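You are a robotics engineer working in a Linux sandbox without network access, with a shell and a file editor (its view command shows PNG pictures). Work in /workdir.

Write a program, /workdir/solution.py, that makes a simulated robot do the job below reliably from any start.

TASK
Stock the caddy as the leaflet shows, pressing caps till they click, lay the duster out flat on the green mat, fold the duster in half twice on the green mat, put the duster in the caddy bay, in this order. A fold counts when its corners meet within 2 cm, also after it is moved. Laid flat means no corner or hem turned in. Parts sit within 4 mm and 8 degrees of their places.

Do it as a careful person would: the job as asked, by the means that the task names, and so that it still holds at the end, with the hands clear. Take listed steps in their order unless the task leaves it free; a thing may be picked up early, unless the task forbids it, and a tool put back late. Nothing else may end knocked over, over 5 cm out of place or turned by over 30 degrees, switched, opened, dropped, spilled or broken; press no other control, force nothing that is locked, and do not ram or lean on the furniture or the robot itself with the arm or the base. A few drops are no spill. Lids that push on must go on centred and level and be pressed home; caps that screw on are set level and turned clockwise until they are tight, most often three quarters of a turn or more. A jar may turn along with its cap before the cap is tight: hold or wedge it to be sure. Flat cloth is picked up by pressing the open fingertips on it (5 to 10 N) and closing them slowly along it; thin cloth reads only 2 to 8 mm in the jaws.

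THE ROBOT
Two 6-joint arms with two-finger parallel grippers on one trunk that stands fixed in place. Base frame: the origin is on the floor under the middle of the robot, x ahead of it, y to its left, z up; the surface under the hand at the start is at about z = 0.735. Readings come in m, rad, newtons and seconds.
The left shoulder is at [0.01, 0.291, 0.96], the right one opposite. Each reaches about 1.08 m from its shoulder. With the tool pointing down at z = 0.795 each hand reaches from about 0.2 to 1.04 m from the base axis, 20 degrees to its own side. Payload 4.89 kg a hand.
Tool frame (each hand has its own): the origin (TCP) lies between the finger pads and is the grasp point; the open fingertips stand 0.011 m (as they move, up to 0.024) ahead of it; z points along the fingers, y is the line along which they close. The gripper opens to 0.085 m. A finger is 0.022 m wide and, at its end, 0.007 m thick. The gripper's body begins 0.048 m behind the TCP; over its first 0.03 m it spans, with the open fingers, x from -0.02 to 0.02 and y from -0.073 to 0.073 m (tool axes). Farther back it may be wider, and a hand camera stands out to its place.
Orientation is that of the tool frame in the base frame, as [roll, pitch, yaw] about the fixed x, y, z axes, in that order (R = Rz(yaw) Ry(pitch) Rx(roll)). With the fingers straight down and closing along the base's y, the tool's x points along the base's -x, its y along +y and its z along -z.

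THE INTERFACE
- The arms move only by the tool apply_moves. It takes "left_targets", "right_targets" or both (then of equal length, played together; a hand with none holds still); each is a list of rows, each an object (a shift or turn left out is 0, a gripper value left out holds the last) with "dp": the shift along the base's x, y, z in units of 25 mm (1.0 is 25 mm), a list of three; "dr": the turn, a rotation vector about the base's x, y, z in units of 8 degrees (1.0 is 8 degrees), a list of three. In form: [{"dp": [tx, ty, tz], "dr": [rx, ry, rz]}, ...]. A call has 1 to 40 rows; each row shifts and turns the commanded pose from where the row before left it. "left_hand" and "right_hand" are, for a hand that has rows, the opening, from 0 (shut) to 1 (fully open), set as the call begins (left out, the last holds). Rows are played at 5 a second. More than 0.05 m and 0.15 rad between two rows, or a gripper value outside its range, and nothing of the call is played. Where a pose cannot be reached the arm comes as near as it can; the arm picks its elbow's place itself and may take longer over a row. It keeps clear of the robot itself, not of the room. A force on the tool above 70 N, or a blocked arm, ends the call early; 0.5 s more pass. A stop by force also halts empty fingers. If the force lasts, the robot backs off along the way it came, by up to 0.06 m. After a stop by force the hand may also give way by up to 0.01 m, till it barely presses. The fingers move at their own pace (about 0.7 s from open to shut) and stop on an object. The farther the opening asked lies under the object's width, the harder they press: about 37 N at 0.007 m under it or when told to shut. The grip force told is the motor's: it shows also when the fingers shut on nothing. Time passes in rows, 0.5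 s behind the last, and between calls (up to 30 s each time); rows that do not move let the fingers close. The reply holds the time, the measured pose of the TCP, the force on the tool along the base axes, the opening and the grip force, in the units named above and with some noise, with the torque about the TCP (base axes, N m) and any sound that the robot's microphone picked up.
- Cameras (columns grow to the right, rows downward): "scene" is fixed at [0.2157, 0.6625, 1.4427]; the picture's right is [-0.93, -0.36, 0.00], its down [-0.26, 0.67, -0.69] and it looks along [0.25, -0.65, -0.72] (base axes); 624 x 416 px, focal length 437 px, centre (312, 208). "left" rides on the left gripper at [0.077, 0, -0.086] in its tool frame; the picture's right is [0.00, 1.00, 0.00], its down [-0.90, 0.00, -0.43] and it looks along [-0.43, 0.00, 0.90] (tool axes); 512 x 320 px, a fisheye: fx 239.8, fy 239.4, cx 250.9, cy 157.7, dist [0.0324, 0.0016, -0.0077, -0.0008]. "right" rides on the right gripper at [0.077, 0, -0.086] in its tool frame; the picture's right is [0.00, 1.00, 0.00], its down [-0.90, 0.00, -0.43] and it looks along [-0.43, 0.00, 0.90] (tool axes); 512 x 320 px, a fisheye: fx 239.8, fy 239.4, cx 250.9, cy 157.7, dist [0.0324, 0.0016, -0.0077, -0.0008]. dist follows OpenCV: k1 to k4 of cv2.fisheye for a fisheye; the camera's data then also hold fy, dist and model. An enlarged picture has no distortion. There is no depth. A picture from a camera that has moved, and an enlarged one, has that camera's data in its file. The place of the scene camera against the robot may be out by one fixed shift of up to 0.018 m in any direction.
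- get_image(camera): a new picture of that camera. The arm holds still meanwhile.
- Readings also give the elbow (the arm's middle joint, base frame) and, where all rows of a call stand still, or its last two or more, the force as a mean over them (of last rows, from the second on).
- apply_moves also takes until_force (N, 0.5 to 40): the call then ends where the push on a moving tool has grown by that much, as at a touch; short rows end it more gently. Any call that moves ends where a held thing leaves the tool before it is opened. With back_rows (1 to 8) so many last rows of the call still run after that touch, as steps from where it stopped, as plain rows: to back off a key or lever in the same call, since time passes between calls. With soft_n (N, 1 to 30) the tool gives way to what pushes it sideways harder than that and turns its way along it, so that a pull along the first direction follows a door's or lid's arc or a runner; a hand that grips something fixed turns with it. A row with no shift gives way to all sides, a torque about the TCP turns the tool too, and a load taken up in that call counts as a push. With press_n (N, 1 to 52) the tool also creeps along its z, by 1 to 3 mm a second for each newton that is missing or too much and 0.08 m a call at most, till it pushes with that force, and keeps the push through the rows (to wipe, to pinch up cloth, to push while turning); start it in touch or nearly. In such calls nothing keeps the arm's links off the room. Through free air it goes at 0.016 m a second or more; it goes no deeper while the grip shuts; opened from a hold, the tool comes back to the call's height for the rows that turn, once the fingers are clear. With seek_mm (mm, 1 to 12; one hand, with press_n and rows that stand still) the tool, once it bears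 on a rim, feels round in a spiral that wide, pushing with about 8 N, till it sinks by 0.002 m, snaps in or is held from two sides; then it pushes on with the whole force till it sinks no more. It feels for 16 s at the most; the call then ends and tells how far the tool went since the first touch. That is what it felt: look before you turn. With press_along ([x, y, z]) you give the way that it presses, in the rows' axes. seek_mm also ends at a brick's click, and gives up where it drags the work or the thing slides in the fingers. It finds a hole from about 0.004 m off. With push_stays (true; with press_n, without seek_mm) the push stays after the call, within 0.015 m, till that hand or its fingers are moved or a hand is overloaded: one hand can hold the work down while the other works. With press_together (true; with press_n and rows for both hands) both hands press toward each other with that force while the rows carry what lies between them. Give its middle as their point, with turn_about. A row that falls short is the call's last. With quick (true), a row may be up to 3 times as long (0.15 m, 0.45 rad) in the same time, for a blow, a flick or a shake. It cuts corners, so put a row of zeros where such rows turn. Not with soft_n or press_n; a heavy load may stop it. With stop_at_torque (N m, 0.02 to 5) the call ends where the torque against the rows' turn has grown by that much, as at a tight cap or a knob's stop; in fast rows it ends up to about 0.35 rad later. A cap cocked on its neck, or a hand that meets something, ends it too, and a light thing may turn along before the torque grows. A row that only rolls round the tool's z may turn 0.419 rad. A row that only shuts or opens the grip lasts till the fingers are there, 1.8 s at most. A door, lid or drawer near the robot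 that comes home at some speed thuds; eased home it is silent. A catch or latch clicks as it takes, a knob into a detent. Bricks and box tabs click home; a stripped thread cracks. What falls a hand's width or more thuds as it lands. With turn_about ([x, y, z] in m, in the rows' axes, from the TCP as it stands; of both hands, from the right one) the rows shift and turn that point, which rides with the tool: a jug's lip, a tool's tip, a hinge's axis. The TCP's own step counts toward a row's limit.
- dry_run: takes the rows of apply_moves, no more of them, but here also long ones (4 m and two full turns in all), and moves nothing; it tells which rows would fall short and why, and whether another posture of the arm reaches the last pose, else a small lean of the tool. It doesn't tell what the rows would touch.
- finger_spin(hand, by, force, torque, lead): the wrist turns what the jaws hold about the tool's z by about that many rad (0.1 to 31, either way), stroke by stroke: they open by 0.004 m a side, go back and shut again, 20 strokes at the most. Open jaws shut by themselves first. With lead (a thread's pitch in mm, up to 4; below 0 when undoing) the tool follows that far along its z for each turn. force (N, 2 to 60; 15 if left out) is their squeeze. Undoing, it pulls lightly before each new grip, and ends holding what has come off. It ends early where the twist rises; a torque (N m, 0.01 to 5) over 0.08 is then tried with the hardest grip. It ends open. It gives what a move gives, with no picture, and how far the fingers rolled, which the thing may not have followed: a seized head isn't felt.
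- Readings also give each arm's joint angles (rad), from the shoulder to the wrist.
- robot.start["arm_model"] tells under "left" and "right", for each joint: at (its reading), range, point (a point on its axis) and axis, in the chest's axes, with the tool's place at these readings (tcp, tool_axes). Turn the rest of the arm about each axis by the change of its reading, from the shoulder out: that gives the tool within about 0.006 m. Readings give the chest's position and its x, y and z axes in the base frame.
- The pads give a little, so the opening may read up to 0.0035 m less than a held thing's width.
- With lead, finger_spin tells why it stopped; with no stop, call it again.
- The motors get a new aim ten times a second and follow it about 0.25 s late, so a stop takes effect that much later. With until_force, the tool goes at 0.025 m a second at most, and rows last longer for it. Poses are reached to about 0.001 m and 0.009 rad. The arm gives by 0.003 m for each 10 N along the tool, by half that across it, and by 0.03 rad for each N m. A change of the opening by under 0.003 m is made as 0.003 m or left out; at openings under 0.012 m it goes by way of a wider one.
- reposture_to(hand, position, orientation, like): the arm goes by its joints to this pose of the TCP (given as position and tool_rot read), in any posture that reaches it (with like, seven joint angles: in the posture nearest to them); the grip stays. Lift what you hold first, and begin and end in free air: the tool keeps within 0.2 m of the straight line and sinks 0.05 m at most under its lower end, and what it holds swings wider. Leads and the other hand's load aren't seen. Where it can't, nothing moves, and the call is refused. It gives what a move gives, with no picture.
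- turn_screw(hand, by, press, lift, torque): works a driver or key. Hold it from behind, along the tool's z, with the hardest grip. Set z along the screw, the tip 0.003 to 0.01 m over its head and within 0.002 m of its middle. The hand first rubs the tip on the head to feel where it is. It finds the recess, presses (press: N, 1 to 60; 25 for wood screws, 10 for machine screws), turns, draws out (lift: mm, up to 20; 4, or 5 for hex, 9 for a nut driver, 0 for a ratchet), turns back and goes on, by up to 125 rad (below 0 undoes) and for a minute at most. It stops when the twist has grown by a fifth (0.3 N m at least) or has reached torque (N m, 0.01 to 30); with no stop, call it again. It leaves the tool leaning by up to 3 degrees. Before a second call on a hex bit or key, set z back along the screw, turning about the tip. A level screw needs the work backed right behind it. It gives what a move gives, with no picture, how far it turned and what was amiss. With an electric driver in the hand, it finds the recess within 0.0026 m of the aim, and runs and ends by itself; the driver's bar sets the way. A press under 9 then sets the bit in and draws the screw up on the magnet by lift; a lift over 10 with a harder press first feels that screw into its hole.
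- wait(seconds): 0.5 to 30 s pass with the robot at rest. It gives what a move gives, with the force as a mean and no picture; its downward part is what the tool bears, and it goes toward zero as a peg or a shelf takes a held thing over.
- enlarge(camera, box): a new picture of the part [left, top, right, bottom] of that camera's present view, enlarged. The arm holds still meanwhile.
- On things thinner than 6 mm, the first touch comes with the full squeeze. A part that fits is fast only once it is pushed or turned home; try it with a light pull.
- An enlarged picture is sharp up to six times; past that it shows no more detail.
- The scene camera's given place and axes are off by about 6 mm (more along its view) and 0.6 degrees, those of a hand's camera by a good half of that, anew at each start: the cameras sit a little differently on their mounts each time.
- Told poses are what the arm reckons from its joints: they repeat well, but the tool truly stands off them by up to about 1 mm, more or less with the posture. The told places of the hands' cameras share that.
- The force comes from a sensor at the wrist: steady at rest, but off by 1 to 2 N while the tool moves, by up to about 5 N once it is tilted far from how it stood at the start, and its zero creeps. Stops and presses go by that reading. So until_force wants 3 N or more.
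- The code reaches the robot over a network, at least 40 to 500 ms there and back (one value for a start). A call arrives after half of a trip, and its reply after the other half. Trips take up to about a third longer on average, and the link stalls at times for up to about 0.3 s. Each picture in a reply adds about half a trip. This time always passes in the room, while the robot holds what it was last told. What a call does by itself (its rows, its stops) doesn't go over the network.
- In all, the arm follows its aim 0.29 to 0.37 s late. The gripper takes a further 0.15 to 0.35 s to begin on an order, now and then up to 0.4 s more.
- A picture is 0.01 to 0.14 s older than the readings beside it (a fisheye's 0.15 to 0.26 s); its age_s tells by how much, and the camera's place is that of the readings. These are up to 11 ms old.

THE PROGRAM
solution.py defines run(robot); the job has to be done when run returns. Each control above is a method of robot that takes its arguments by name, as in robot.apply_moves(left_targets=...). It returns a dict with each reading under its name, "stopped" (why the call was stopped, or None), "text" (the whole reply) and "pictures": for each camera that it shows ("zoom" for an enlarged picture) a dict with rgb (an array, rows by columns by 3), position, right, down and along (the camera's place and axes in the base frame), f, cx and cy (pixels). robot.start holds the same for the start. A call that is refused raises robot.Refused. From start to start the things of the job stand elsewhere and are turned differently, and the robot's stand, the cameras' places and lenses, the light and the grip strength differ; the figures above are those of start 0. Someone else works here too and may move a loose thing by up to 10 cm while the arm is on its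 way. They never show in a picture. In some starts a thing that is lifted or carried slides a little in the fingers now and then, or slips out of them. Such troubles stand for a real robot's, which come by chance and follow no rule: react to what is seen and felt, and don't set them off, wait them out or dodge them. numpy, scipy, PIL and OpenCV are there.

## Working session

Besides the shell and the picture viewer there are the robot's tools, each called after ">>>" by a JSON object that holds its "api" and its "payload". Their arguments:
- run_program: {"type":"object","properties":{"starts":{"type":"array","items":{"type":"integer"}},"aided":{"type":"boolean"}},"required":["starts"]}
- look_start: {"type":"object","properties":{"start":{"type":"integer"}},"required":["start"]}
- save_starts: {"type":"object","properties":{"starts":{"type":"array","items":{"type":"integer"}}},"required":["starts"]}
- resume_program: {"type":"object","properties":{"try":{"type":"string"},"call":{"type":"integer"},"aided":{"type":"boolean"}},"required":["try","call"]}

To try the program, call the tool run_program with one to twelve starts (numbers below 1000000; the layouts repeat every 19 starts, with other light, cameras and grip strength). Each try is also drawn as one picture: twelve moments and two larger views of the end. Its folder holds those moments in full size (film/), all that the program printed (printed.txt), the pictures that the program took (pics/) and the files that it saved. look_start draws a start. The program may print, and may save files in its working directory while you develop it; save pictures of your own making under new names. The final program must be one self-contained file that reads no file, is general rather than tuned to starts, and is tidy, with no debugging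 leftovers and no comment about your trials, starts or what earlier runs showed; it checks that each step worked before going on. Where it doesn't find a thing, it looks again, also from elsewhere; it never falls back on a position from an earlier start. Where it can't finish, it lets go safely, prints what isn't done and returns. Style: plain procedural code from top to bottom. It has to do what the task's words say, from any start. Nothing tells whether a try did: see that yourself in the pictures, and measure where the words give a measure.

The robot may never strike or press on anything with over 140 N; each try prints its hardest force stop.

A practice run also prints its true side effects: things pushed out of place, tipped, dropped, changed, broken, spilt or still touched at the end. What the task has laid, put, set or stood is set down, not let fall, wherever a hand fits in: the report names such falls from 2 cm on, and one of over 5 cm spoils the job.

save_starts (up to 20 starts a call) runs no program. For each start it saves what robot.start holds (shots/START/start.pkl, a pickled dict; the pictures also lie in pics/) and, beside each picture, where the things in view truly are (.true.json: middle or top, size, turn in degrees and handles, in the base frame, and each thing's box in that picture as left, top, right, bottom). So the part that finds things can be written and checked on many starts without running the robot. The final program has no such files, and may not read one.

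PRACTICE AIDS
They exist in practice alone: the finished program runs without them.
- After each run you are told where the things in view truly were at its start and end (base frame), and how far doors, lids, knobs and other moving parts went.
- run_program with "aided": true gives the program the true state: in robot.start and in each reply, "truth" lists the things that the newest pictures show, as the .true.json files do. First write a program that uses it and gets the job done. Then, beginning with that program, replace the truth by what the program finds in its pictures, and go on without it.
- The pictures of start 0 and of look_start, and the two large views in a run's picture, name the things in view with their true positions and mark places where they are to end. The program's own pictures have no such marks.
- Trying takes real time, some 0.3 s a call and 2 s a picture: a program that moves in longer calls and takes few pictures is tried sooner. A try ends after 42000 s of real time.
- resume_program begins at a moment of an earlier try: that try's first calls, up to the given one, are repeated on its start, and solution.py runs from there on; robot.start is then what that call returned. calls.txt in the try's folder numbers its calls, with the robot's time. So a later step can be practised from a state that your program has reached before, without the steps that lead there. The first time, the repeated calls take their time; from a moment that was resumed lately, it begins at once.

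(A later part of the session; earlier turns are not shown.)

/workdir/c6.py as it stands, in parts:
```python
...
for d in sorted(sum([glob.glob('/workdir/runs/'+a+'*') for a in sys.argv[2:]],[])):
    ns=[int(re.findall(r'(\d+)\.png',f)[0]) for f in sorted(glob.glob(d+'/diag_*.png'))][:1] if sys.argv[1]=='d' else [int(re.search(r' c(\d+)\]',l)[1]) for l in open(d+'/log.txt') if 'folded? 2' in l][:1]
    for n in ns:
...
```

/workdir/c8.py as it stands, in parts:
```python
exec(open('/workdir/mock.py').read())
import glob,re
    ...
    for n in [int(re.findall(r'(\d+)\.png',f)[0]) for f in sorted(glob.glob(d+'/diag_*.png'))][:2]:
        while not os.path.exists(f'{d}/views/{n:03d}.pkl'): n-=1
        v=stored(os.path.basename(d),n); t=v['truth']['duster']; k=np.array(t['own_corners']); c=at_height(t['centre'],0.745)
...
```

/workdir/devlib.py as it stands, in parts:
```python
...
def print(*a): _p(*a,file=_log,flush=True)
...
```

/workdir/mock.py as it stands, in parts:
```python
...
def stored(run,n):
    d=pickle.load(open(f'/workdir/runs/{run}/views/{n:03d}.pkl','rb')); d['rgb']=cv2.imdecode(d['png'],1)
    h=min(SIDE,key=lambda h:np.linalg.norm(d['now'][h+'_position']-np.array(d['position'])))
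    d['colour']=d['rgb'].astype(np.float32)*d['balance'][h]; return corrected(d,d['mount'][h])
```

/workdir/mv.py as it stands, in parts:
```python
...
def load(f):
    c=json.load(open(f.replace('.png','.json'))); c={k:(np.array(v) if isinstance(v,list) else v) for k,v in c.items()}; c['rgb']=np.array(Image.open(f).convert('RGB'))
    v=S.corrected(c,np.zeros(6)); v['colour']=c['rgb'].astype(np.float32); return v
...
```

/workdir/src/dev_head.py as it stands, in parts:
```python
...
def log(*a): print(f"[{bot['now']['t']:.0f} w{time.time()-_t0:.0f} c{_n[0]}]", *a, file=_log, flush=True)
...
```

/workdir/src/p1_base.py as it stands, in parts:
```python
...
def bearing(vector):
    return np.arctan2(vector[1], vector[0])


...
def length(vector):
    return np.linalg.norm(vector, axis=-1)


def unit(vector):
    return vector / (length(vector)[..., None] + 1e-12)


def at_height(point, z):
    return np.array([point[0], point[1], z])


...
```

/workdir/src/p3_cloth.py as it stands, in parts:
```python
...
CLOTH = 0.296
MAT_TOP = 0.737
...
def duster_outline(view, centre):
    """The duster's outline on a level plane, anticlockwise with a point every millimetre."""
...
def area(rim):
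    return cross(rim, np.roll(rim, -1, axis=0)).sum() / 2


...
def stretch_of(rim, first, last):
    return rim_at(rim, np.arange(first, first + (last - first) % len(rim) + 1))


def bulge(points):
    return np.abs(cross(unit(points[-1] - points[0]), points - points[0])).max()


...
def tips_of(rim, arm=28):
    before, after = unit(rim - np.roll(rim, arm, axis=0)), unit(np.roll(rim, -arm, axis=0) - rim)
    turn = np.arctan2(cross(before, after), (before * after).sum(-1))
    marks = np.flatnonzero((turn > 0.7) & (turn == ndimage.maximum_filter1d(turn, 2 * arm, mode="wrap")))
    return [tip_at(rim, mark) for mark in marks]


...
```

View /workdir/v/b.png

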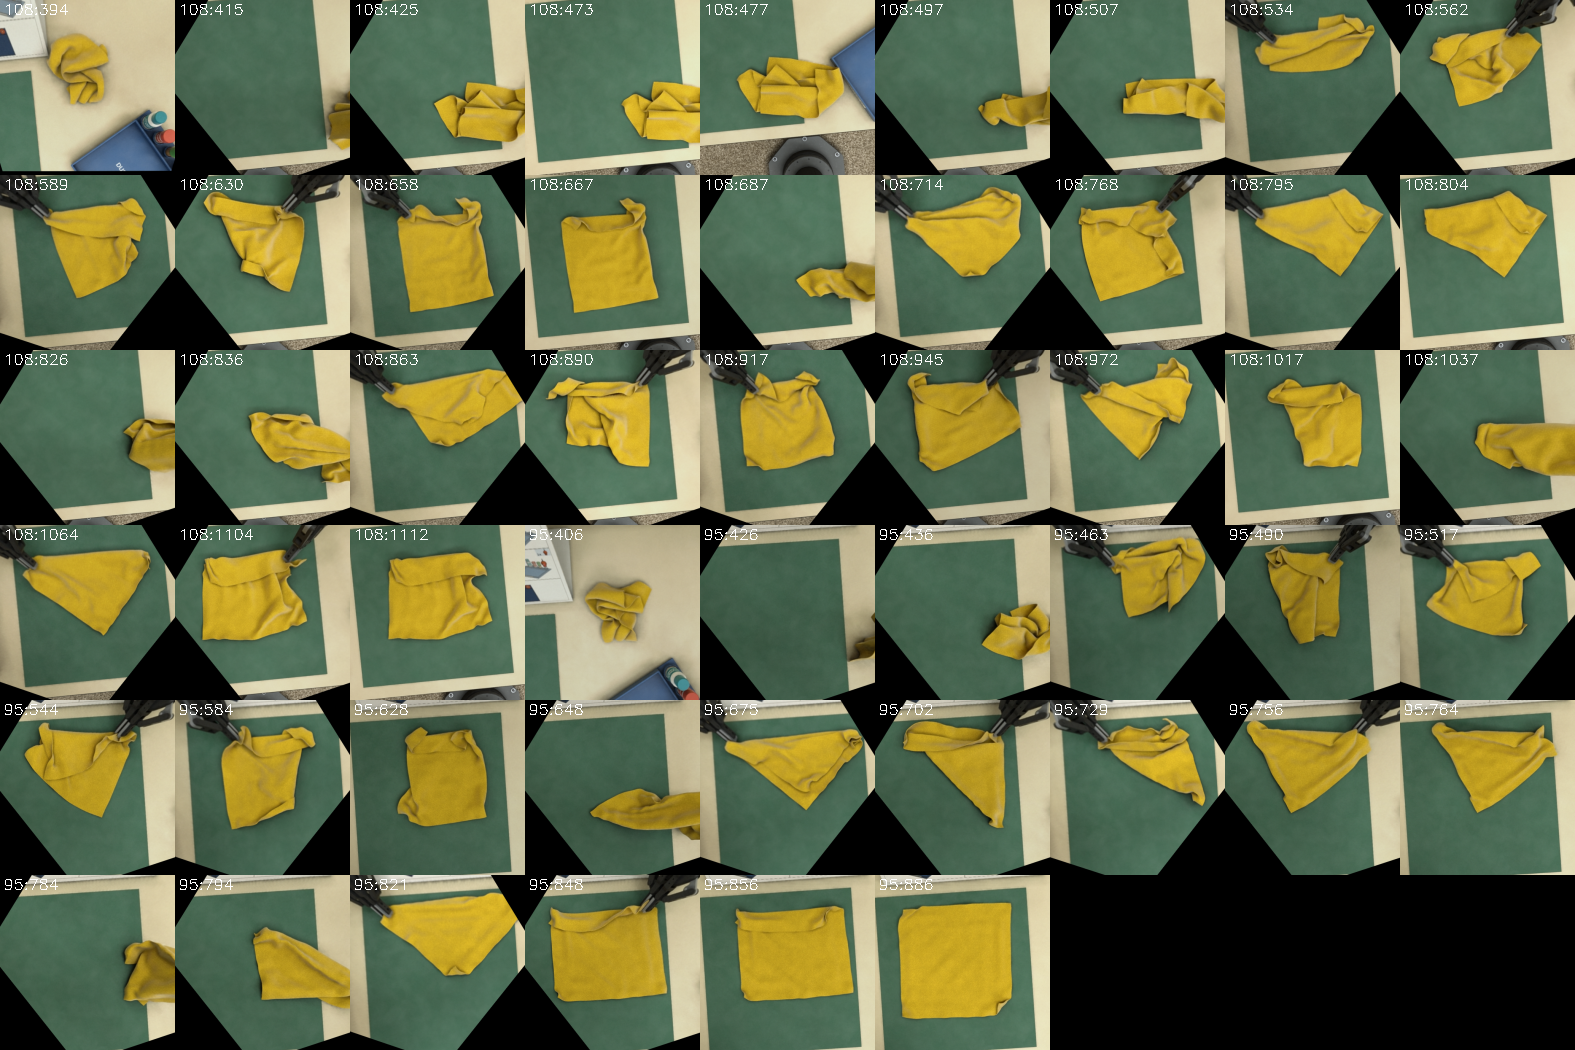

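```bash
cd /workdir && cat > e1.py <<'EOF'
exec(open('/workdir/mock.py').read())
import glob,re
D=[]
for d in sorted(sum([glob.glob('/workdir/runs/'+a+'*') for a in ('057','058','059','066','081','089')],[])):
    r=os.path.basename(d); prev=None
    for l in open(d+'/log.txt'):
        if ' T view' in l or ' T held' in l and '[[' in l:
            n=int(re.search(r' c(\d+)\]',l)[1]); f=f'{d}/plan_{n:03d}.png'
            if not os.path.exists(f) or not os.path.exists(f'{d}/views/{n:03d}.pkl'): continue
            k=np.array(eval(l[l.index('[['):]))/1000; op=float(l.split()[5])
            if not 0.3<op<0.9 or k[:,2].max()>0.81: continue
            if prev is not None and np.abs(k-prev)[:,:2].max(1).mean()<0.012: continue
            prev=k; v=stored(r,n); rim=duster_outline(v,at_height(v['truth']['duster']['centre'],MAT_TOP))
            if rim is not None: D.append((r,n,rim,k,op))
pickle.dump(D,open('/workdir/edges.pkl','wb')); print(len(D))
EOF
timeout 550 python3 e1.py; rm -f /tmp/mk/000_start0/*.png; cat > e2.py <<'EOF'
exec(open('/workdir/mock.py').read())
D=pickle.load(open('/workdir/edges.pkl','rb')); R=[]
for r,n,rim,k,op in D:
    share=area(rim)/CLOTH**2; box=cv2.minAreaRect((rim*1000).astype(np.float32))[1]; rect=area(rim)/(box[0]*box[1]/1e6)
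    T=tips_of(rim)
    for a in T:
        for b in T:
            span,along=length(b['point']-a['point']),unit(b['point']-a['point'])
            sk=np.arccos(np.clip([a['ahead']@along,-b['back']@along],-1,1)); odd=np.abs(np.array([a['angle'],b['angle']])-np.pi/2)
            if not(0.15<span<0.33 and sk.max()<1.1): continue
            da,db=length(k[:,:2]-a['point']),length(k[:,:2]-b['point']); i,j=da.argmin(),db.argmin()
            good=max(da[i],db[j])<0.045 and (i-j)%2==1 and min(np.sort(da)[1],np.sort(db)[1])>0.06
            flaw=sk.sum()+odd.sum()+15*abs(span-CLOTH)+along@[0.1,0.4]
            old=0.17<span<0.32 and ((sk<0.6)&(odd<0.35)).any() and sk.max()<0.9 and (flaw<0.75 or share>0.62)
            u=(rim-(a['point']+b['point'])/2)@np.array([along,[-along[1],along[0]]]).T
            # widths at 0.1 and 0.15 behind the hem
            ws=[(u[np.abs(u[:,1]-h)<0.003,0] if (np.abs(u[:,1]-h)<0.003).any() else np.zeros(1)) for h in (0.08,0.15)]
            R.append(dict(r=r,n=n,share=share,rect=rect,span=span,sk=sk,odd=odd,good=good,old=old,flaw=flaw,dirn=bearing(along),bulge=bulge(stretch_of(rim,a['mark'],b['mark'])),deep=u[:,1].max(),w=[np.ptp(w) for w in ws],half=[min(-w.min(),w.max()) for w in ws],a=a['point'],b=b['point'],ang=(a['angle'],b['angle'])))
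pickle.dump(R,open('/workdir/pairs.pkl','wb'))
print(len(R),sum(x['good'] for x in R))
st=lambda f:{(x['r'],x['n']) for x in R if f(x)}
print('states with good',len(st(lambda x:x['good'])),'old takes',len(st(lambda x:x['old'])),'old good',len(st(lambda x:x['old'] and x['good'])))
miss=st(lambda x:x['good'])-st(lambda x:x['old'])
for x in R:
    if x['good'] and (x['r'],x['n']) in miss: print(x['r'][:3],x['r'][9:],x['n'],'sh %.2f sp %.0f'%(x['share'],x['span']*1e3),x['sk'].round(1),x['odd'].round(1),'d %.1f bu %.0f deep %.0f'%(x['dirn'],x['bulge']*1e3,x['deep']*1e3),(np.array(x['half'])*1e3).astype(int))
EOF
python3 e2.py
```

```text
416
2642 567
states with good 228 old takes 150 old good 91
057 21 539 sh 0.53 sp 253 [0.1 0.1] [0.3 0.1] d -2.0 bu 12 deep 235 [122  24]
057 21 539 sh 0.53 sp 253 [0.3 0.9] [0.1 0.2] d -0.0 bu 47 deep 236 [72 71]
057 21 539 sh 0.53 sp 232 [0.5 0.3] [0.2 0.2] d 1.7 bu 45 deep 248 [135  99]
057 21 756 sh 0.44 sp 227 [1. 0.] [0.2 0.7] d -2.3 bu 44 deep 236 [ 38 -33]
057 21 756 sh 0.44 sp 203 [0.1 0.2] [0.5 0.7] d -2.1 bu 9 deep 228 [ 77 -30]
057 21 756 sh 0.44 sp 231 [0.5 0.3] [0.7 0.4] d -0.9 bu 38 deep 221 [ 69 -45]
057 26 517 sh 0.56 sp 234 [0.  0.2] [0.3 0. ] d -2.6 bu 9 deep 248 [95 50]
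057 26 719 sh 0.46 sp 229 [0.1 0.1] [0.8 0. ] d -2.2 bu 9 deep 229 [103  34]
057 26 747 sh 0.33 sp 219 [0.2 0.5] [0.3 0.6] d 0.1 bu 25 deep 180 [80 15]
057 26 969 sh 0.43 sp 160 [0.3 0.3] [0.2 0.1] d -2.7 bu 20 deep 258 [92 30]
057 26 969 sh 0.43 sp 235 [0.  0.2] [0.2 0.2] d -2.3 bu 56 deep 188 [100 -27]
057 26 969 sh 0.43 sp 244 [0.  0.2] [0.1 0.4] d -1.3 bu 47 deep 194 [102 -18]
057 26 969 sh 0.43 sp 258 [0.2 1.1] [0.1 0.6] d -1.1 bu 61 deep 189 [ 55 -23]
057 26 969 sh 0.43 sp 160 [0.2 0.1] [0.2 0.4] d -1.0 bu 17 deep 254 [86 19]
057 26 969 sh 0.43 sp 186 [0.  0.8] [0.2 0.6] d -0.8 bu 30 deep 251 [61 19]
057 27 414 sh 0.33 sp 180 [0.2 0.9] [0.6 0.3] d -2.1 bu 27 deep 127 [53  0]
057 27 414 sh 0.33 sp 151 [0.1 0.1] [0.3 0.1] d -1.7 bu 9 deep 142 [49  0]
057 29 466 sh 0.50 sp 220 [0.2 0. ] [0.2 0.1] d -2.2 bu 13 deep 258 [122  56]
057 29 466 sh 0.50 sp 258 [0.3 0.7] [0.1 0.1] d -0.6 bu 38 deep 238 [62 34]
057 30 567 sh 0.47 sp 283 [0.2 0.1] [0.1 0.6] d -0.7 bu 22 deep 208 [76 14]
057 30 589 sh 0.49 sp 239 [0.1 0.1] [0.2 1. ] d -0.8 bu 9 deep 207 [126  37]
057 30 589 sh 0.49 sp 277 [0.2 0.5] [0.2 0.2] d -0.7 bu 20 deep 205 [91 15]
057 30 638 sh 0.47 sp 178 [0.1 0.4] [0.1 0.9] d -0.8 bu 14 deep 278 [93 60]
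057 30 638 sh 0.47 sp 236 [0.  0.2] [0.1 0.2] d -0.7 bu 14 deep 275 [82 30]
057 30 638 sh 0.47 sp 277 [1.  0.1] [0.  0.1] d -2.5 bu 44 deep 232 [64 13]
057 31 451 sh 0.49 sp 210 [0.3 0.2] [0.8 0. ] d 2.7 bu 20 deep 227 [86 72]
057 31 451 sh 0.49 sp 226 [0.2 0.9] [0.8 0.2] d 2.9 bu 32 deep 209 [87 81]
057 31 451 sh 0.49 sp 235 [0.5 0.4] [0.  0.7] d -1.7 bu 22 deep 247 [82 57]
057 31 451 sh 0.49 sp 208 [0.4 0.3] [0.2 0.7] d -1.6 bu 19 deep 259 [98 56]
057 31 451 sh 0.49 sp 284 [0.7 0.3] [0.2 0.6] d -0.4 bu 189 deep 41 [0 0]
057 31 451 sh 0.49 sp 274 [0.5 0.1] [0.6 0. ] d 2.6 bu 33 deep 212 [104  78]
057 31 451 sh 0.49 sp 284 [0.6 1.1] [0.6 0.2] d 2.7 bu 41 deep 189 [100  64]
057 31 473 sh 0.49 sp 237 [0.4 0.1] [0.  0.2] d 2.7 bu 22 deep 218 [ 93 102]
057 31 473 sh 0.49 sp 220 [0.4 0.5] [0.2 0.7] d -1.7 bu 18 deep 232 [91 94]
057 31 473 sh 0.49 sp 182 [0.  0.4] [1.1 0.7] d -1.7 bu 13 deep 247 [102  90]
057 31 763 sh 0.50 sp 279 [0.1 0.2] [0.5 0.3] d -2.4 bu 11 deep 274 [74 -6]
057 31 763 sh 0.50 sp 274 [0.2 0.2] [0.3 0.6] d -0.7 bu 14 deep 278 [59  2]
057 36 455 sh 0.57 sp 259 [0.2 0.2] [0.3 0. ] d -2.5 bu 20 deep 265 [116  65]
057 36 455 sh 0.57 sp 272 [0.1 0.8] [0.  0.8] d -0.7 bu 34 deep 254 [109  57]
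057 36 540 sh 0.42 sp 257 [0.7 0.8] [0.1 0.3] d -2.9 bu 63 deep 219 [44 35]
057 36 540 sh 0.42 sp 257 [1.1 1. ] [0.3 0.1] d 0.2 bu 219 deep 63 [0 0]
057 36 540 sh 0.42 sp 266 [0.1 0. ] [0.3 0.6] d -0.7 bu 10 deep 212 [77 28]
057 42 889 sh 0.49 sp 182 [0.1 0.1] [0.2 0. ] d -2.9 bu 7 deep 264 [99 91]
057 42 889 sh 0.49 sp 272 [0.9 0.1] [0.2 0. ] d -1.8 bu 158 deep 88 [1 0]
057 42 889 sh 0.49 sp 166 [0.1 0. ] [0.  0.4] d -1.3 bu 6 deep 203 [83 81]
057 44 457 sh 0.48 sp 215 [0.2 0.8] [0.  0.1] d -2.2 bu 27 deep 177 [87  0]
057 44 457 sh 0.48 sp 151 [0.2 0.1] [0.1 0.1] d -1.5 bu 16 deep 212 [92  5]
057 44 534 sh 0.49 sp 239 [0.7 0. ] [0.2 0.5] d -2.3 bu 30 deep 280 [46 -4]
057 44 534 sh 0.49 sp 285 [0.9 0.2] [0.2 0.1] d -2.2 bu 38 deep 239 [ 45 -24]
057 44 534 sh 0.49 sp 209 [0.  0.1] [0.7 0.5] d -2.2 bu 9 deep 277 [70  2]
057 44 534 sh 0.49 sp 261 [0.1 0.1] [0.7 0.1] d -2.0 bu 31 deep 240 [ 77 -14]
057 44 534 sh 0.49 sp 279 [0.4 0.1] [0.5 0.1] d -0.8 bu 40 deep 238 [ 71 -34]
057 44 534 sh 0.49 sp 235 [0.2 0.1] [0.1 0.1] d -0.7 bu 21 deep 285 [74  0]
057 44 979 sh 0.40 sp 263 [0.  0.1] [0.5 0.1] d -2.0 bu 17 deep 240 [ 51 -51]
057 44 979 sh 0.40 sp 242 [0.  0.4] [0.1 1. ] d -0.5 bu 18 deep 261 [ 31 -31]
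057 44 1087 sh 0.36 sp 284 [0.5 0.2] [0.6 1. ] d -1.7 bu 18 deep 127 [112   0]
057 51 863 sh 0.44 sp 231 [0.7 0.6] [0.  0.8] d -2.1 bu 57 deep 173 [ 54 -98]
057 51 863 sh 0.44 sp 176 [0.1 0.4] [0.8 0. ] d -0.9 bu 26 deep 223 [32  1]
059 13 427 sh 0.36 sp 263 [0.6 0.7] [0.7 0.4] d 1.0 bu 140 deep 123 [-100    0]
059 13 503 sh 0.34 sp 162 [0.9 0.5] [1.3 1. ] d 3.1 bu 228 deep 93 [62  0]
059 13 503 sh 0.34 sp 185 [0.6 0.2] [1.3 1. ] d -2.5 bu 124 deep 169 [46 21]
059 13 503 sh 0.34 sp 167 [0.7 0.1] [0.8 0.4] d 0.7 bu 79 deep 210 [ 84 -93]
059 13 530 sh 0.45 sp 247 [0.1 0.1] [0.5 0. ] d -2.8 bu 10 deep 234 [94 74]
059 13 530 sh 0.45 sp 262 [1.  0.1] [0.  0.5] d 1.4 bu 49 deep 212 [91 50]
059 13 579 sh 0.32 sp 193 [0.  0.9] [1.  1.3] d -1.5 bu 123 deep 116 [-109    0]
059 13 579 sh 0.32 sp 193 [0.6 0.6] [1.3 1. ] d 1.7 bu 151 deep 151 [-12   8]
059 14 151 sh 0.44 sp 280 [0.5 0.2] [0.9 0.1] d -2.8 bu 29 deep 199 [100  55]
059 14 228 sh 0.35 sp 306 [0.2 0.1] [0.5 0.2] d -1.4 bu 98 deep 91 [97  0]
059 14 335 sh 0.38 sp 215 [0.5 0.4] [0.  0.6] d -1.8 bu 29 deep 159 [63  6]
059 14 335 sh 0.38 sp 215 [0.6 1. ] [0.6 0. ] d 1.3 bu 159 deep 29 [0 0]
059 14 412 sh 0.35 sp 181 [0.4 0. ] [0.5 0.1] d -2.6 bu 49 deep 225 [71 46]
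059 17 176 sh 0.41 sp 153 [0.3 0.1] [0.7 0.4] d -3.0 bu 36 deep 260 [13  3]
059 17 176 sh 0.41 sp 287 [0.7 0.3] [0.7 0.1] d -2.7 bu 60 deep 208 [40  3]
059 17 176 sh 0.41 sp 265 [0.5 0.7] [0.4 0.4] d -1.2 bu 133 deep 150 [-51 -98]
059 17 176 sh 0.41 sp 231 [0.  0.1] [0.1 0.4] d -0.6 bu 15 deep 259 [74 23]
059 17 230 sh 0.60 sp 210 [1.  0.2] [0.6 0.9] d 2.9 bu 41 deep 243 [99 94]
059 17 301 sh 0.56 sp 194 [0.8 0.1] [0.3 0. ] d -2.7 bu 25 deep 277 [89 78]
059 17 301 sh 0.56 sp 267 [0.5 0.6] [0.3 0.7] d -1.4 bu 186 deep 86 [-53   0]
059 17 388 sh 0.55 sp 232 [0.  0.1] [0.1 0. ] d -1.7 bu 11 deep 203 [104  89]
059 17 455 sh 0.45 sp 199 [0.1 0.7] [0.  0.3] d -0.7 bu 21 deep 243 [107  83]
059 17 513 sh 0.40 sp 169 [0.7 0.5] [1.1 0. ] d -2.1 bu 45 deep 194 [42 11]
059 18 172 sh 0.48 sp 269 [0.5 0.1] [0.4 0. ] d -2.8 bu 24 deep 210 [104  72]
059 18 172 sh 0.48 sp 244 [0. 0.] [0.9 0. ] d -2.7 bu 3 deep 222 [118  79]
059 18 172 sh 0.48 sp 222 [0.3 0.2] [0.7 0.4] d 1.5 bu 10 deep 247 [99 58]
059 18 172 sh 0.48 sp 184 [0.1 0.2] [1.1 0.4] d 1.6 bu 8 deep 253 [85 49]
059 18 459 sh 0.32 sp 229 [0.1 0.3] [0. 0.] d -2.3 bu 27 deep 166 [ 70 -16]
059 26 195 sh 0.58 sp 154 [0.2 0.1] [0.1 0.1] d -2.1 bu 7 deep 275 [75 58]
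059 26 195 sh 0.58 sp 288 [0.3 0.3] [0.1 0.5] d -0.2 bu 27 deep 206 [119  97]
059 26 262 sh 0.37 sp 205 [0.7 1.1] [0.1 0.4] d -2.8 bu 54 deep 235 [47 20]
059 26 262 sh 0.37 sp 205 [0.9 1. ] [0.4 0.1] d 0.4 bu 235 deep 54 [0 0]
059 26 262 sh 0.37 sp 272 [0.8 0. ] [0.6 0.1] d 1.4 bu 55 deep 180 [ 11 -15]
059 5 409 sh 0.51 sp 247 [0.2 0. ] [0.3 0.1] d -2.6 bu 9 deep 253 [104  60]
059 5 409 sh 0.51 sp 266 [0.7 0.1] [0.1 0.1] d -2.8 bu 37 deep 235 [89 56]
059 5 449 sh 0.58 sp 231 [0.1 0.1] [0.4 0. ] d 3.1 bu 9 deep 249 [107  91]
059 5 449 sh 0.58 sp 251 [0.  0.1] [0.  0.4] d -1.5 bu 9 deep 232 [110 112]
059 5 449 sh 0.58 sp 253 [0.8 0. ] [0.4 0.4] d 1.2 bu 57 deep 222 [110  92]
059 5 476 sh 0.45 sp 218 [0.5 0.1] [0.4 0. ] d -2.3 bu 17 deep 226 [97 27]
059 5 476 sh 0.45 sp 197 [0.1 0.6] [0.  0.2] d -1.0 bu 23 deep 239 [111  48]
059 5 476 sh 0.45 sp 230 [0.  0.5] [0.  0.3] d -0.9 bu 22 deep 239 [87 26]
059 5 585 sh 0.43 sp 249 [0.5 1.1] [0.4 0. ] d 2.7 bu 240 deep 63 [0 0]
059 5 585 sh 0.43 sp 264 [1.  0.1] [0.2 0. ] d -2.6 bu 51 deep 231 [44 13]
059 5 585 sh 0.43 sp 257 [0.1 0.1] [0.5 0. ] d -2.4 bu 21 deep 247 [66  3]
059 5 585 sh 0.43 sp 254 [0.4 0.8] [0.  0.6] d -0.6 bu 41 deep 252 [65  5]
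059 5 625 sh 0.48 sp 151 [0.2 0.2] [0.5 0.5] d 2.8 bu 12 deep 248 [84 67]
059 5 652 sh 0.38 sp 205 [0.3 0.4] [0.5 0.4] d -2.2 bu 23 deep 194 [ 53 -33]
059 5 652 sh 0.38 sp 173 [0.1 0.6] [0.4 0.1] d -1.3 bu 24 deep 184 [ 96 -52]
059 6 114 sh 0.41 sp 196 [0.4 0.1] [0.1 0.8] d -2.5 bu 38 deep 217 [ 35 -79]
059 6 593 sh 0.48 sp 170 [0.9 0.5] [0.2 0.8] d 1.9 bu 29 deep 238 [118  90]
059 6 633 sh 0.49 sp 269 [0.2 0.3] [0.2 0.1] d -2.8 bu 20 deep 177 [105  61]
059 6 633 sh 0.49 sp 243 [1.  0.8] [0.2 0. ] d -2.1 bu 190 deep 72 [0 0]
059 6 633 sh 0.49 sp 243 [0.7 0.4] [0.  0.2] d 1.1 bu 72 deep 190 [67  0]
059 6 669 sh 0.50 sp 226 [0.4 0.2] [0.  0.2] d -0.9 bu 23 deep 232 [84 89]
059 6 696 sh 0.52 sp 223 [0.3 0.4] [0.2 0.2] d -1.0 bu 21 deep 212 [107  99]
059 8 154 sh 0.36 sp 264 [0.2 0.1] [1.4 0.1] d -2.1 bu 11 deep 178 [ 73 -28]
059 8 154 sh 0.36 sp 180 [0.1 1.1] [0.1 0.7] d -0.3 bu 48 deep 260 [72 40]
059 9 254 sh 0.46 sp 251 [0.8 1. ] [0.8 0.1] d 3.0 bu 185 deep 67 [0 0]
059 9 454 sh 0.50 sp 278 [0.1 0.2] [0.2 0.6] d -1.8 bu 36 deep 195 [115   0]
059 9 454 sh 0.50 sp 293 [0.3 1. ] [0.2 1.2] d -1.7 bu 58 deep 188 [ 98 -14]
059 9 481 sh 0.45 sp 167 [1.  0.1] [0.9 0. ] d -3.0 bu 35 deep 260 [73 66]
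059 9 481 sh 0.45 sp 152 [0.  0.1] [0.3 0. ] d -2.8 bu 3 deep 278 [72 56]
059 9 481 sh 0.45 sp 283 [0.7 0.1] [0.3 0. ] d -2.0 bu 104 deep 153 [ 48 -66]
059 9 481 sh 0.45 sp 271 [0.1 0.5] [0.  0.8] d -1.2 bu 65 deep 162 [127 -61]
059 9 548 sh 0.44 sp 252 [0.5 0.2] [0.7 0.1] d -1.4 bu 121 deep 113 [71  0]
059 9 633 sh 0.61 sp 243 [0.3 0.1] [0.4 0.2] d -1.4 bu 18 deep 234 [122 106]
066 39 450 sh 0.45 sp 180 [0.1 0.4] [0.  0.3] d -2.8 bu 19 deep 263 [40 -7]
066 39 477 sh 0.43 sp 252 [0.6 0. ] [0.2 0. ] d -2.4 bu 34 deep 238 [52  1]
066 39 477 sh 0.43 sp 223 [0.1 0.2] [0.3 0. ] d -2.3 bu 22 deep 253 [77  6]
066 39 787 sh 0.47 sp 165 [0.8 0.1] [0.6 0.6] d -2.7 bu 30 deep 219 [109  90]
066 39 787 sh 0.47 sp 208 [0.8 0.4] [0.8 0.4] d -1.7 bu 44 deep 181 [98 55]
066 39 787 sh 0.47 sp 177 [0.2 0.1] [0.6 0.4] d -1.4 bu 11 deep 213 [104  78]
066 40 471 sh 0.43 sp 249 [1. 0.] [0.2 0. ] d -2.4 bu 33 deep 236 [61  3]
066 40 471 sh 0.43 sp 225 [0.1 0.2] [0.3 0. ] d -2.3 bu 13 deep 248 [82 18]
066 41 731 sh 0.42 sp 220 [0.1 0.1] [0.3 0.5] d -1.5 bu 13 deep 191 [62 24]
066 41 798 sh 0.51 sp 205 [0.  0.3] [0.1 0.5] d 0.0 bu 10 deep 210 [111 111]
066 52 507 sh 0.43 sp 242 [0.1 0.2] [0. 0.] d -2.2 bu 21 deep 233 [106  58]
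066 52 507 sh 0.43 sp 249 [0.1 1.1] [0.4 0. ] d -3.0 bu 187 deep 66 [0 0]
066 52 534 sh 0.45 sp 259 [0.6 0.2] [0.3 0. ] d -2.6 bu 53 deep 216 [81 18]
066 52 534 sh 0.45 sp 227 [0.1 0.2] [0.  0.3] d -0.6 bu 12 deep 244 [82 42]
066 52 534 sh 0.45 sp 239 [0.2 1. ] [0.  0.2] d -0.5 bu 33 deep 230 [72 49]
066 52 584 sh 0.58 sp 227 [0.2 0.4] [0.2 0.3] d 0.3 bu 18 deep 318 [104  68]
066 52 584 sh 0.58 sp 191 [0.7 0.2] [0.3 1.1] d 1.8 bu 28 deep 236 [110 106]
066 52 584 sh 0.58 sp 204 [0.6 1. ] [0.3 0.3] d 1.9 bu 58 deep 234 [115 109]
066 52 611 sh 0.42 sp 250 [0.1 0.9] [0.  0.2] d -0.8 bu 29 deep 210 [57 -5]
066 61 920 sh 0.48 sp 205 [0.2 0. ] [0.4 0.1] d -3.1 bu 14 deep 256 [79 78]
066 61 920 sh 0.48 sp 203 [0.2 0.1] [0.1 0.6] d -1.4 bu 13 deep 205 [94 98]
066 65 512 sh 0.40 sp 255 [0.2 0. ] [0.3 0. ] d -2.4 bu 15 deep 229 [69 20]
066 65 512 sh 0.40 sp 261 [0.5 0.8] [0.  0.1] d -0.4 bu 37 deep 222 [61 30]
066 65 512 sh 0.40 sp 261 [0.7 1.1] [0.1 0. ] d 2.8 bu 222 deep 37 [0 0]
066 65 539 sh 0.42 sp 244 [0.1 0.2] [0.1 0.3] d -0.1 bu 12 deep 261 [ 90 -13]
066 65 539 sh 0.42 sp 253 [0.2 1.1] [0.1 1. ] d -0.0 bu 29 deep 236 [ 79 -50]
066 65 539 sh 0.42 sp 262 [0.2 0.7] [0.3 0.8] d 1.5 bu 37 deep 243 [35 -5]
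066 65 539 sh 0.42 sp 236 [0.1 0.6] [1.  0.8] d 1.6 bu 35 deep 253 [27 -8]
066 68 439 sh 0.36 sp 199 [0.4 0.1] [0.7 0.1] d 0.7 bu 13 deep 226 [91  0]
066 68 479 sh 0.45 sp 216 [0.4 0.6] [0.1 0. ] d -0.3 bu 59 deep 252 [79 49]
066 68 506 sh 0.40 sp 214 [0.5 0.6] [0.  0.4] d -0.6 bu 47 deep 242 [49 35]
066 68 744 sh 0.49 sp 280 [0.7 0.3] [0.2 0.2] d -2.4 bu 54 deep 225 [ 52 -10]
066 68 744 sh 0.49 sp 267 [0.4 0.2] [0.1 0.2] d -2.3 bu 21 deep 233 [85 -8]
066 68 744 sh 0.49 sp 213 [0. 0.] [0.2 0.1] d -0.7 bu 7 deep 279 [89 22]
066 68 744 sh 0.49 sp 236 [0.2 1. ] [0.2 0.3] d -0.5 bu 45 deep 267 [62 21]
066 70 465 sh 0.45 sp 257 [0.  0.2] [0.1 0.3] d -1.6 bu 7 deep 189 [119  10]
066 70 840 sh 0.48 sp 226 [0.2 0.1] [0.2 0.1] d -2.5 bu 137 deep 273 [89 54]
066 70 840 sh 0.48 sp 291 [0.3 0.4] [0.1 0.4] d -0.5 bu 50 deep 290 [74 16]
081 76 539 sh 0.33 sp 217 [0.  0.4] [0.2 0.1] d -0.4 bu 16 deep 234 [38 30]
081 76 539 sh 0.33 sp 173 [0.1 0.3] [1.  0.1] d -0.3 bu 12 deep 243 [61 38]
081 76 539 sh 0.33 sp 277 [0.3 0.9] [0.1 0.2] d 1.8 bu 48 deep 181 [ 7 11]
081 76 539 sh 0.33 sp 210 [1.1 0.5] [0.1 0.6] d 2.5 bu 202 deep 49 [0 0]
081 76 539 sh 0.33 sp 239 [0.1 0.9] [1.2 0.2] d 1.8 bu 44 deep 189 [-5  1]
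081 76 539 sh 0.33 sp 195 [1.  0.3] [1.2 0.6] d 2.7 bu 192 deep 58 [0 0]
081 76 566 sh 0.41 sp 240 [0.6 0. ] [0.  0.5] d -0.1 bu 37 deep 194 [82 89]
081 76 566 sh 0.41 sp 202 [0.2 0.6] [0.5 0.8] d 1.8 bu 22 deep 247 [73 30]
081 76 593 sh 0.38 sp 250 [0.3 0. ] [0.7 0.1] d -2.2 bu 19 deep 217 [ 92 -30]
081 76 593 sh 0.38 sp 217 [0.1 0.4] [0.1 0.5] d -0.6 bu 30 deep 251 [49 14]
081 79 423 sh 0.44 sp 253 [1. 0.] [0.1 0. ] d -2.4 bu 38 deep 231 [62 16]
081 79 423 sh 0.44 sp 242 [0.  0.1] [0.2 0. ] d -2.3 bu 13 deep 249 [80 13]
081 79 450 sh 0.46 sp 203 [0.2 0.6] [0.2 0.2] d -2.2 bu 31 deep 198 [58 11]
081 79 450 sh 0.46 sp 249 [0.2 0.6] [0.2 0.3] d -0.0 bu 18 deep 244 [104  21]
081 79 450 sh 0.46 sp 245 [0.3 0.3] [0.3 0.4] d 1.5 bu 18 deep 250 [40 21]
081 81 418 sh 0.31 sp 268 [0.3 0.1] [1.  0.1] d -2.2 bu 22 deep 204 [ 23 -25]
081 81 418 sh 0.31 sp 222 [0.4 0.8] [0.1 0.1] d -0.2 bu 54 deep 247 [25 19]
081 82 404 sh 0.42 sp 153 [0.1 0.2] [0.9 0. ] d 1.8 bu 19 deep 168 [ 57 -24]
081 82 444 sh 0.45 sp 260 [0.3 0.1] [0.8 0.2] d -2.2 bu 18 deep 258 [87  6]
081 82 444 sh 0.45 sp 288 [0.1 0.6] [0.8 0.7] d -1.9 bu 58 deep 203 [ 65 -72]
081 83 500 sh 0.40 sp 225 [0.3 0.1] [0.2 0. ] d -2.2 bu 15 deep 227 [88 12]
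081 83 500 sh 0.40 sp 241 [0.3 1. ] [0. 0.] d -0.3 bu 50 deep 208 [50 30]
081 86 505 sh 0.40 sp 252 [0.1 0. ] [0.7 0.1] d -2.2 bu 11 deep 224 [62 -3]
081 86 505 sh 0.40 sp 237 [0.4 0.8] [0.1 0.2] d -0.3 bu 70 deep 238 [55 20]
081 88 493 sh 0.32 sp 271 [0.9 1. ] [0.1 0.6] d -1.5 bu 146 deep 34 [0 0]
081 88 493 sh 0.32 sp 200 [0.4 0.2] [0.3 0.6] d -0.7 bu 33 deep 199 [43  1]
081 88 493 sh 0.32 sp 271 [0.  0.5] [0.6 0.1] d 1.6 bu 34 deep 146 [45  0]
081 88 520 sh 0.50 sp 259 [0.3 0.1] [0.8 0.1] d -3.0 bu 11 deep 238 [130  71]
081 88 560 sh 0.59 sp 259 [0.5 0.2] [0.2 0.2] d -1.4 bu 25 deep 211 [116 120]
081 88 644 sh 0.55 sp 154 [0.3 0.1] [0.8 0.1] d -1.8 bu 15 deep 272 [87 88]
081 88 644 sh 0.55 sp 269 [0.1 0.2] [0.1 0.4] d -0.3 bu 5 deep 218 [113  89]
081 88 731 sh 0.58 sp 275 [0.  0.1] [0.8 0. ] d -2.9 bu 21 deep 259 [106  94]
081 88 731 sh 0.58 sp 186 [0.1 0.1] [0.  0.4] d -1.2 bu 6 deep 270 [89 83]
081 88 771 sh 0.39 sp 271 [0.  0.2] [1.1 0. ] d -2.1 bu 11 deep 197 [ 60 -38]
081 90 477 sh 0.35 sp 228 [0.  0.9] [0.4 0.3] d -2.9 bu 157 deep 78 [-55   0]
081 90 477 sh 0.35 sp 249 [0.3 0.8] [0.3 0. ] d 0.1 bu 55 deep 180 [58 15]
081 90 477 sh 0.35 sp 249 [0.8 1. ] [0.  0.3] d -3.1 bu 180 deep 55 [0 0]
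081 90 504 sh 0.39 sp 233 [0.3 0.3] [0.1 0.2] d -0.6 bu 28 deep 229 [75 22]
081 90 541 sh 0.54 sp 231 [0.  0.2] [0.2 0.2] d 0.2 bu 32 deep 252 [102  90]
081 90 541 sh 0.54 sp 235 [0.1 0.1] [1.2 0.2] d 0.3 bu 12 deep 253 [113  87]
081 90 669 sh 0.35 sp 249 [0.2 0.1] [0.3 0.2] d -2.1 bu 12 deep 188 [ 58 -69]
081 92 447 sh 0.34 sp 179 [0.2 0.2] [0.3 0. ] d -2.4 bu 16 deep 220 [ 31 -17]
081 92 447 sh 0.34 sp 235 [0.1 0.2] [0.3 0. ] d -2.2 bu 41 deep 196 [12  0]
081 93 440 sh 0.46 sp 242 [0.1 0. ] [0.2 0.2] d -1.9 bu 3 deep 209 [97 70]
089 102 497 sh 0.34 sp 194 [0.5 0.3] [0.1 0.2] d -3.1 bu 25 deep 208 [57 -4]
089 106 458 sh 0.49 sp 306 [0.4 0.1] [0.7 0.1] d -2.3 bu 35 deep 195 [79 11]
089 106 458 sh 0.49 sp 208 [0.3 0.5] [0.1 0.5] d -0.3 bu 39 deep 286 [86 74]
089 107 423 sh 0.46 sp 238 [0.2 0.1] [0.1 0.1] d -2.7 bu 8 deep 199 [95 90]
089 107 423 sh 0.46 sp 160 [0.  0.4] [0.1 0. ] d -1.2 bu 17 deep 240 [85 84]
089 107 450 sh 0.60 sp 172 [0.6 0.6] [0.1 0.2] d 3.1 bu 32 deep 247 [81 83]
089 107 450 sh 0.60 sp 239 [0.5 0.3] [0.2 0. ] d -2.0 bu 30 deep 242 [100  82]
089 107 450 sh 0.60 sp 247 [0. 0.] [0.  0.2] d -0.2 bu 3 deep 245 [122 112]
089 107 450 sh 0.60 sp 245 [0.3 0.6] [0.2 0.1] d 1.5 bu 25 deep 248 [ 96 103]
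089 107 450 sh 0.60 sp 211 [0.2 0.7] [0.2 0.1] d 1.3 bu 24 deep 254 [110  89]
089 107 450 sh 0.60 sp 208 [0.1 0.5] [1.1 0.1] d 1.5 bu 23 deep 259 [82 92]
089 107 450 sh 0.60 sp 173 [0.3 0.8] [1.1 0.1] d 1.4 bu 25 deep 259 [94 75]
089 107 450 sh 0.60 sp 199 [0.8 0.4] [0.1 0.2] d 2.9 bu 31 deep 238 [ 86 106]
089 108 534 sh 0.34 sp 188 [0.7 0.2] [0.6 0.1] d 2.0 bu 25 deep 143 [64  0]
089 108 562 sh 0.41 sp 270 [0.4 0.3] [0.  0.1] d -0.9 bu 37 deep 176 [ 84 -17]
089 108 589 sh 0.51 sp 243 [0.8 0.1] [0.3 0.1] d -2.8 bu 22 deep 235 [97 85]
089 108 589 sh 0.51 sp 221 [0.1 0. ] [0.6 0.1] d -2.7 bu 8 deep 249 [105  87]
089 108 589 sh 0.51 sp 257 [0.9 0.7] [0.6 0.6] d -1.8 bu 184 deep 100 [-51   0]
089 108 589 sh 0.51 sp 260 [0.7 0.3] [0.5 0.3] d 1.1 bu 124 deep 175 [74 -4]
089 108 714 sh 0.49 sp 202 [0. 0.] [0.1 0.7] d -2.3 bu 11 deep 254 [63 24]
089 108 714 sh 0.49 sp 247 [0.1 0.6] [0.1 0.8] d -2.2 bu 36 deep 221 [64  9]
089 108 863 sh 0.50 sp 183 [0.7 0.1] [0.1 0.9] d -2.6 bu 44 deep 265 [45 19]
089 108 863 sh 0.50 sp 176 [0.1 0.2] [0.7 0.9] d -2.3 bu 18 deep 269 [48  0]
089 108 863 sh 0.50 sp 266 [0.7 0.3] [0.9 0.1] d -1.1 bu 34 deep 182 [124 -79]
089 108 890 sh 0.48 sp 223 [0.1 0.2] [0.2 0.1] d -1.8 bu 20 deep 206 [92 73]
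089 108 917 sh 0.56 sp 226 [0.4 0.1] [0.5 0.1] d -1.4 bu 18 deep 237 [115 102]
089 108 917 sh 0.56 sp 201 [0.3 0.5] [0.1 0.2] d 0.2 bu 17 deep 229 [105 109]
089 108 917 sh 0.56 sp 230 [0.4 0.7] [0.1 0.4] d 0.3 bu 29 deep 223 [107 103]
089 108 945 sh 0.57 sp 281 [1.  0.3] [0.6 0.4] d -1.2 bu 40 deep 218 [123  53]
089 108 945 sh 0.57 sp 258 [0.1 0.1] [0.6 0.4] d -1.1 bu 10 deep 249 [130 102]
089 108 972 sh 0.43 sp 252 [0.1 1. ] [0.7 0. ] d 2.9 bu 182 deep 98 [12  0]
089 108 972 sh 0.43 sp 162 [0.7 0.9] [0.7 0. ] d -2.8 bu 219 deep 69 [0 0]
089 108 972 sh 0.43 sp 218 [1.  0.4] [0.6 0. ] d -2.7 bu 68 deep 217 [64 63]
089 108 972 sh 0.43 sp 226 [0.1 0.1] [0.7 0. ] d -2.4 bu 9 deep 253 [88 25]
089 108 972 sh 0.43 sp 266 [0.7 0.1] [0.7 0. ] d -1.8 bu 120 deep 159 [-16 -63]
089 108 1064 sh 0.51 sp 264 [0.3 0.1] [0.3 0.1] d -2.2 bu 17 deep 241 [103  29]
089 108 1064 sh 0.51 sp 244 [0.1 0.5] [0.1 0.2] d -0.5 bu 20 deep 261 [87 41]
089 109 432 sh 0.36 sp 215 [0.7 0. ] [0.7 0. ] d -2.2 bu 25 deep 228 [101   9]
089 110 441 sh 0.52 sp 236 [0.2 0.1] [0.4 0. ] d -2.4 bu 11 deep 257 [96 57]
089 110 441 sh 0.52 sp 215 [0.2 0.5] [0.  0.1] d -1.0 bu 43 deep 242 [123  89]
089 111 492 sh 0.38 sp 181 [0.5 0.2] [0.3 0.7] d -2.6 bu 26 deep 220 [ 11 -40]
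089 111 492 sh 0.38 sp 265 [0.7 0.1] [0.3 0.1] d -2.4 bu 32 deep 198 [ 20 -20]
089 111 492 sh 0.38 sp 151 [0. 0.] [0.6 0.7] d -2.4 bu 2 deep 228 [ 36 -56]
089 111 492 sh 0.38 sp 240 [0.1 0. ] [0.6 0.1] d -2.3 bu 19 deep 211 [ 60 -28]
089 111 519 sh 0.33 sp 204 [0.5 0.2] [0.2 0.3] d -0.4 bu 30 deep 254 [ 44 -16]
089 111 519 sh 0.33 sp 270 [0.4 0.5] [0.3 0.4] d 1.5 bu 30 deep 192 [-10 -20]
089 111 823 sh 0.42 sp 212 [0.7 0. ] [0.7 0. ] d -3.0 bu 27 deep 215 [94 79]
089 111 974 sh 0.51 sp 261 [0.4 0.2] [0.9 0.3] d -2.5 bu 29 deep 255 [74 47]
089 111 974 sh 0.51 sp 254 [0.  0.1] [0.3 0.6] d -1.0 bu 12 deep 265 [107  70]
089 111 1065 sh 0.61 sp 198 [0.3 0.1] [1.2 0. ] d 2.9 bu 14 deep 252 [92 68]
089 111 1065 sh 0.61 sp 265 [0.3 0.3] [0.  0.4] d -1.4 bu 22 deep 231 [118  78]
089 111 1065 sh 0.61 sp 232 [1.  0.1] [0.7 0.2] d 1.1 bu 59 deep 246 [101 109]
089 111 1065 sh 0.61 sp 249 [0.1 0.1] [0.2 0. ] d 2.9 bu 20 deep 247 [114  85]
089 111 1105 sh 0.38 sp 253 [0.3 0.1] [1.  0.4] d -2.2 bu 17 deep 188 [ 42 -43]
089 95 463 sh 0.40 sp 164 [0.3 0. ] [0.4 0.1] d -2.9 bu 12 deep 235 [77 69]
089 95 463 sh 0.40 sp 196 [0.4 0.8] [0.3 0.6] d -0.4 bu 39 deep 193 [68 18]
089 95 463 sh 0.40 sp 226 [0.3 0.2] [0.6 0.4] d 1.8 bu 17 deep 166 [105  37]
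089 95 517 sh 0.48 sp 267 [0.4 0.8] [0.  0.3] d -1.8 bu 41 deep 193 [99  8]
089 95 544 sh 0.48 sp 261 [0.4 0.3] [0.  0.1] d -2.3 bu 26 deep 226 [109  37]
089 95 544 sh 0.48 sp 237 [0.1 0.3] [0.1 1. ] d -0.4 bu 8 deep 248 [87 61]
089 95 584 sh 0.51 sp 269 [0.1 0.4] [0.7 0.1] d 3.1 bu 46 deep 195 [101  69]
089 95 584 sh 0.51 sp 197 [0.9 0.7] [0.  0.7] d 1.3 bu 37 deep 266 [71 81]
089 95 628 sh 0.56 sp 233 [0.5 0.2] [0.2 0.1] d -1.6 bu 35 deep 225 [ 90 100]
089 95 628 sh 0.56 sp 230 [0.7 0.1] [0.4 0.2] d 2.9 bu 31 deep 227 [125 105]
089 95 729 sh 0.34 sp 191 [0.2 0.1] [0.9 0.7] d 0.2 bu 11 deep 238 [ 35 -22]
089 95 729 sh 0.34 sp 234 [0.3 0.7] [0.9 0.5] d 0.4 bu 34 deep 200 [ 30 -56]
089 95 729 sh 0.34 sp 237 [0.8 0.2] [0.7 1. ] d 1.7 bu 41 deep 191 [ 30 -73]
089 95 729 sh 0.34 sp 197 [0.3 0. ] [0.5 1. ] d 1.9 bu 26 deep 234 [ 38 -25]
089 95 821 sh 0.55 sp 234 [0.7 0.1] [0.1 0.7] d -2.5 bu 47 deep 251 [66 26]
089 95 821 sh 0.55 sp 276 [0.9 0.7] [0.1 0.8] d -2.3 bu 51 deep 216 [64  3]
089 95 821 sh 0.55 sp 223 [0.1 0. ] [0.5 0.7] d -2.3 bu 11 deep 260 [83 23]
089 95 821 sh 0.55 sp 272 [0.3 0.6] [0.5 0.8] d -2.1 bu 38 deep 224 [87  5]
089 95 821 sh 0.55 sp 241 [0.6 0.3] [0.7 0.4] d -0.9 bu 37 deep 234 [128  20]
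089 95 821 sh 0.55 sp 192 [0.  0.1] [0.8 0.4] d -0.7 bu 4 deep 276 [116  44]
089 96 406 sh 0.48 sp 151 [0.  0.1] [0.1 0.5] d -2.7 bu 11 deep 281 [71 29]
089 97 425 sh 0.46 sp 251 [0. 0.] [0.3 0.1] d -2.2 bu 6 deep 233 [77 13]
089 97 452 sh 0.59 sp 248 [0.2 0.3] [0.  0.1] d -1.9 bu 29 deep 228 [102  81]
089 97 452 sh 0.59 sp 229 [0. 0.] [0.1 0.4] d -0.0 bu 3 deep 270 [117 101]
089 97 821 sh 0.40 sp 250 [0.5 0.1] [0.2 1. ] d -0.6 bu 22 deep 200 [76 29]
089 97 893 sh 0.51 sp 193 [0.2 0.7] [0.1 0.8] d -0.1 bu 55 deep 247 [104  78]
089 97 1066 sh 0.43 sp 245 [0. 1.] [0.3 0.3] d 3.0 bu 177 deep 107 [-38   0]
089 97 1066 sh 0.43 sp 249 [0.9 0.3] [0.4 0.3] d -2.5 bu 29 deep 245 [59 43]
089 97 1066 sh 0.43 sp 234 [0.1 0.2] [0.6 0.3] d -2.4 bu 9 deep 257 [69 23]
089 97 1161 sh 0.39 sp 245 [0.2 0.4] [0.9 0.1] d -2.2 bu 34 deep 176 [96 33]
```

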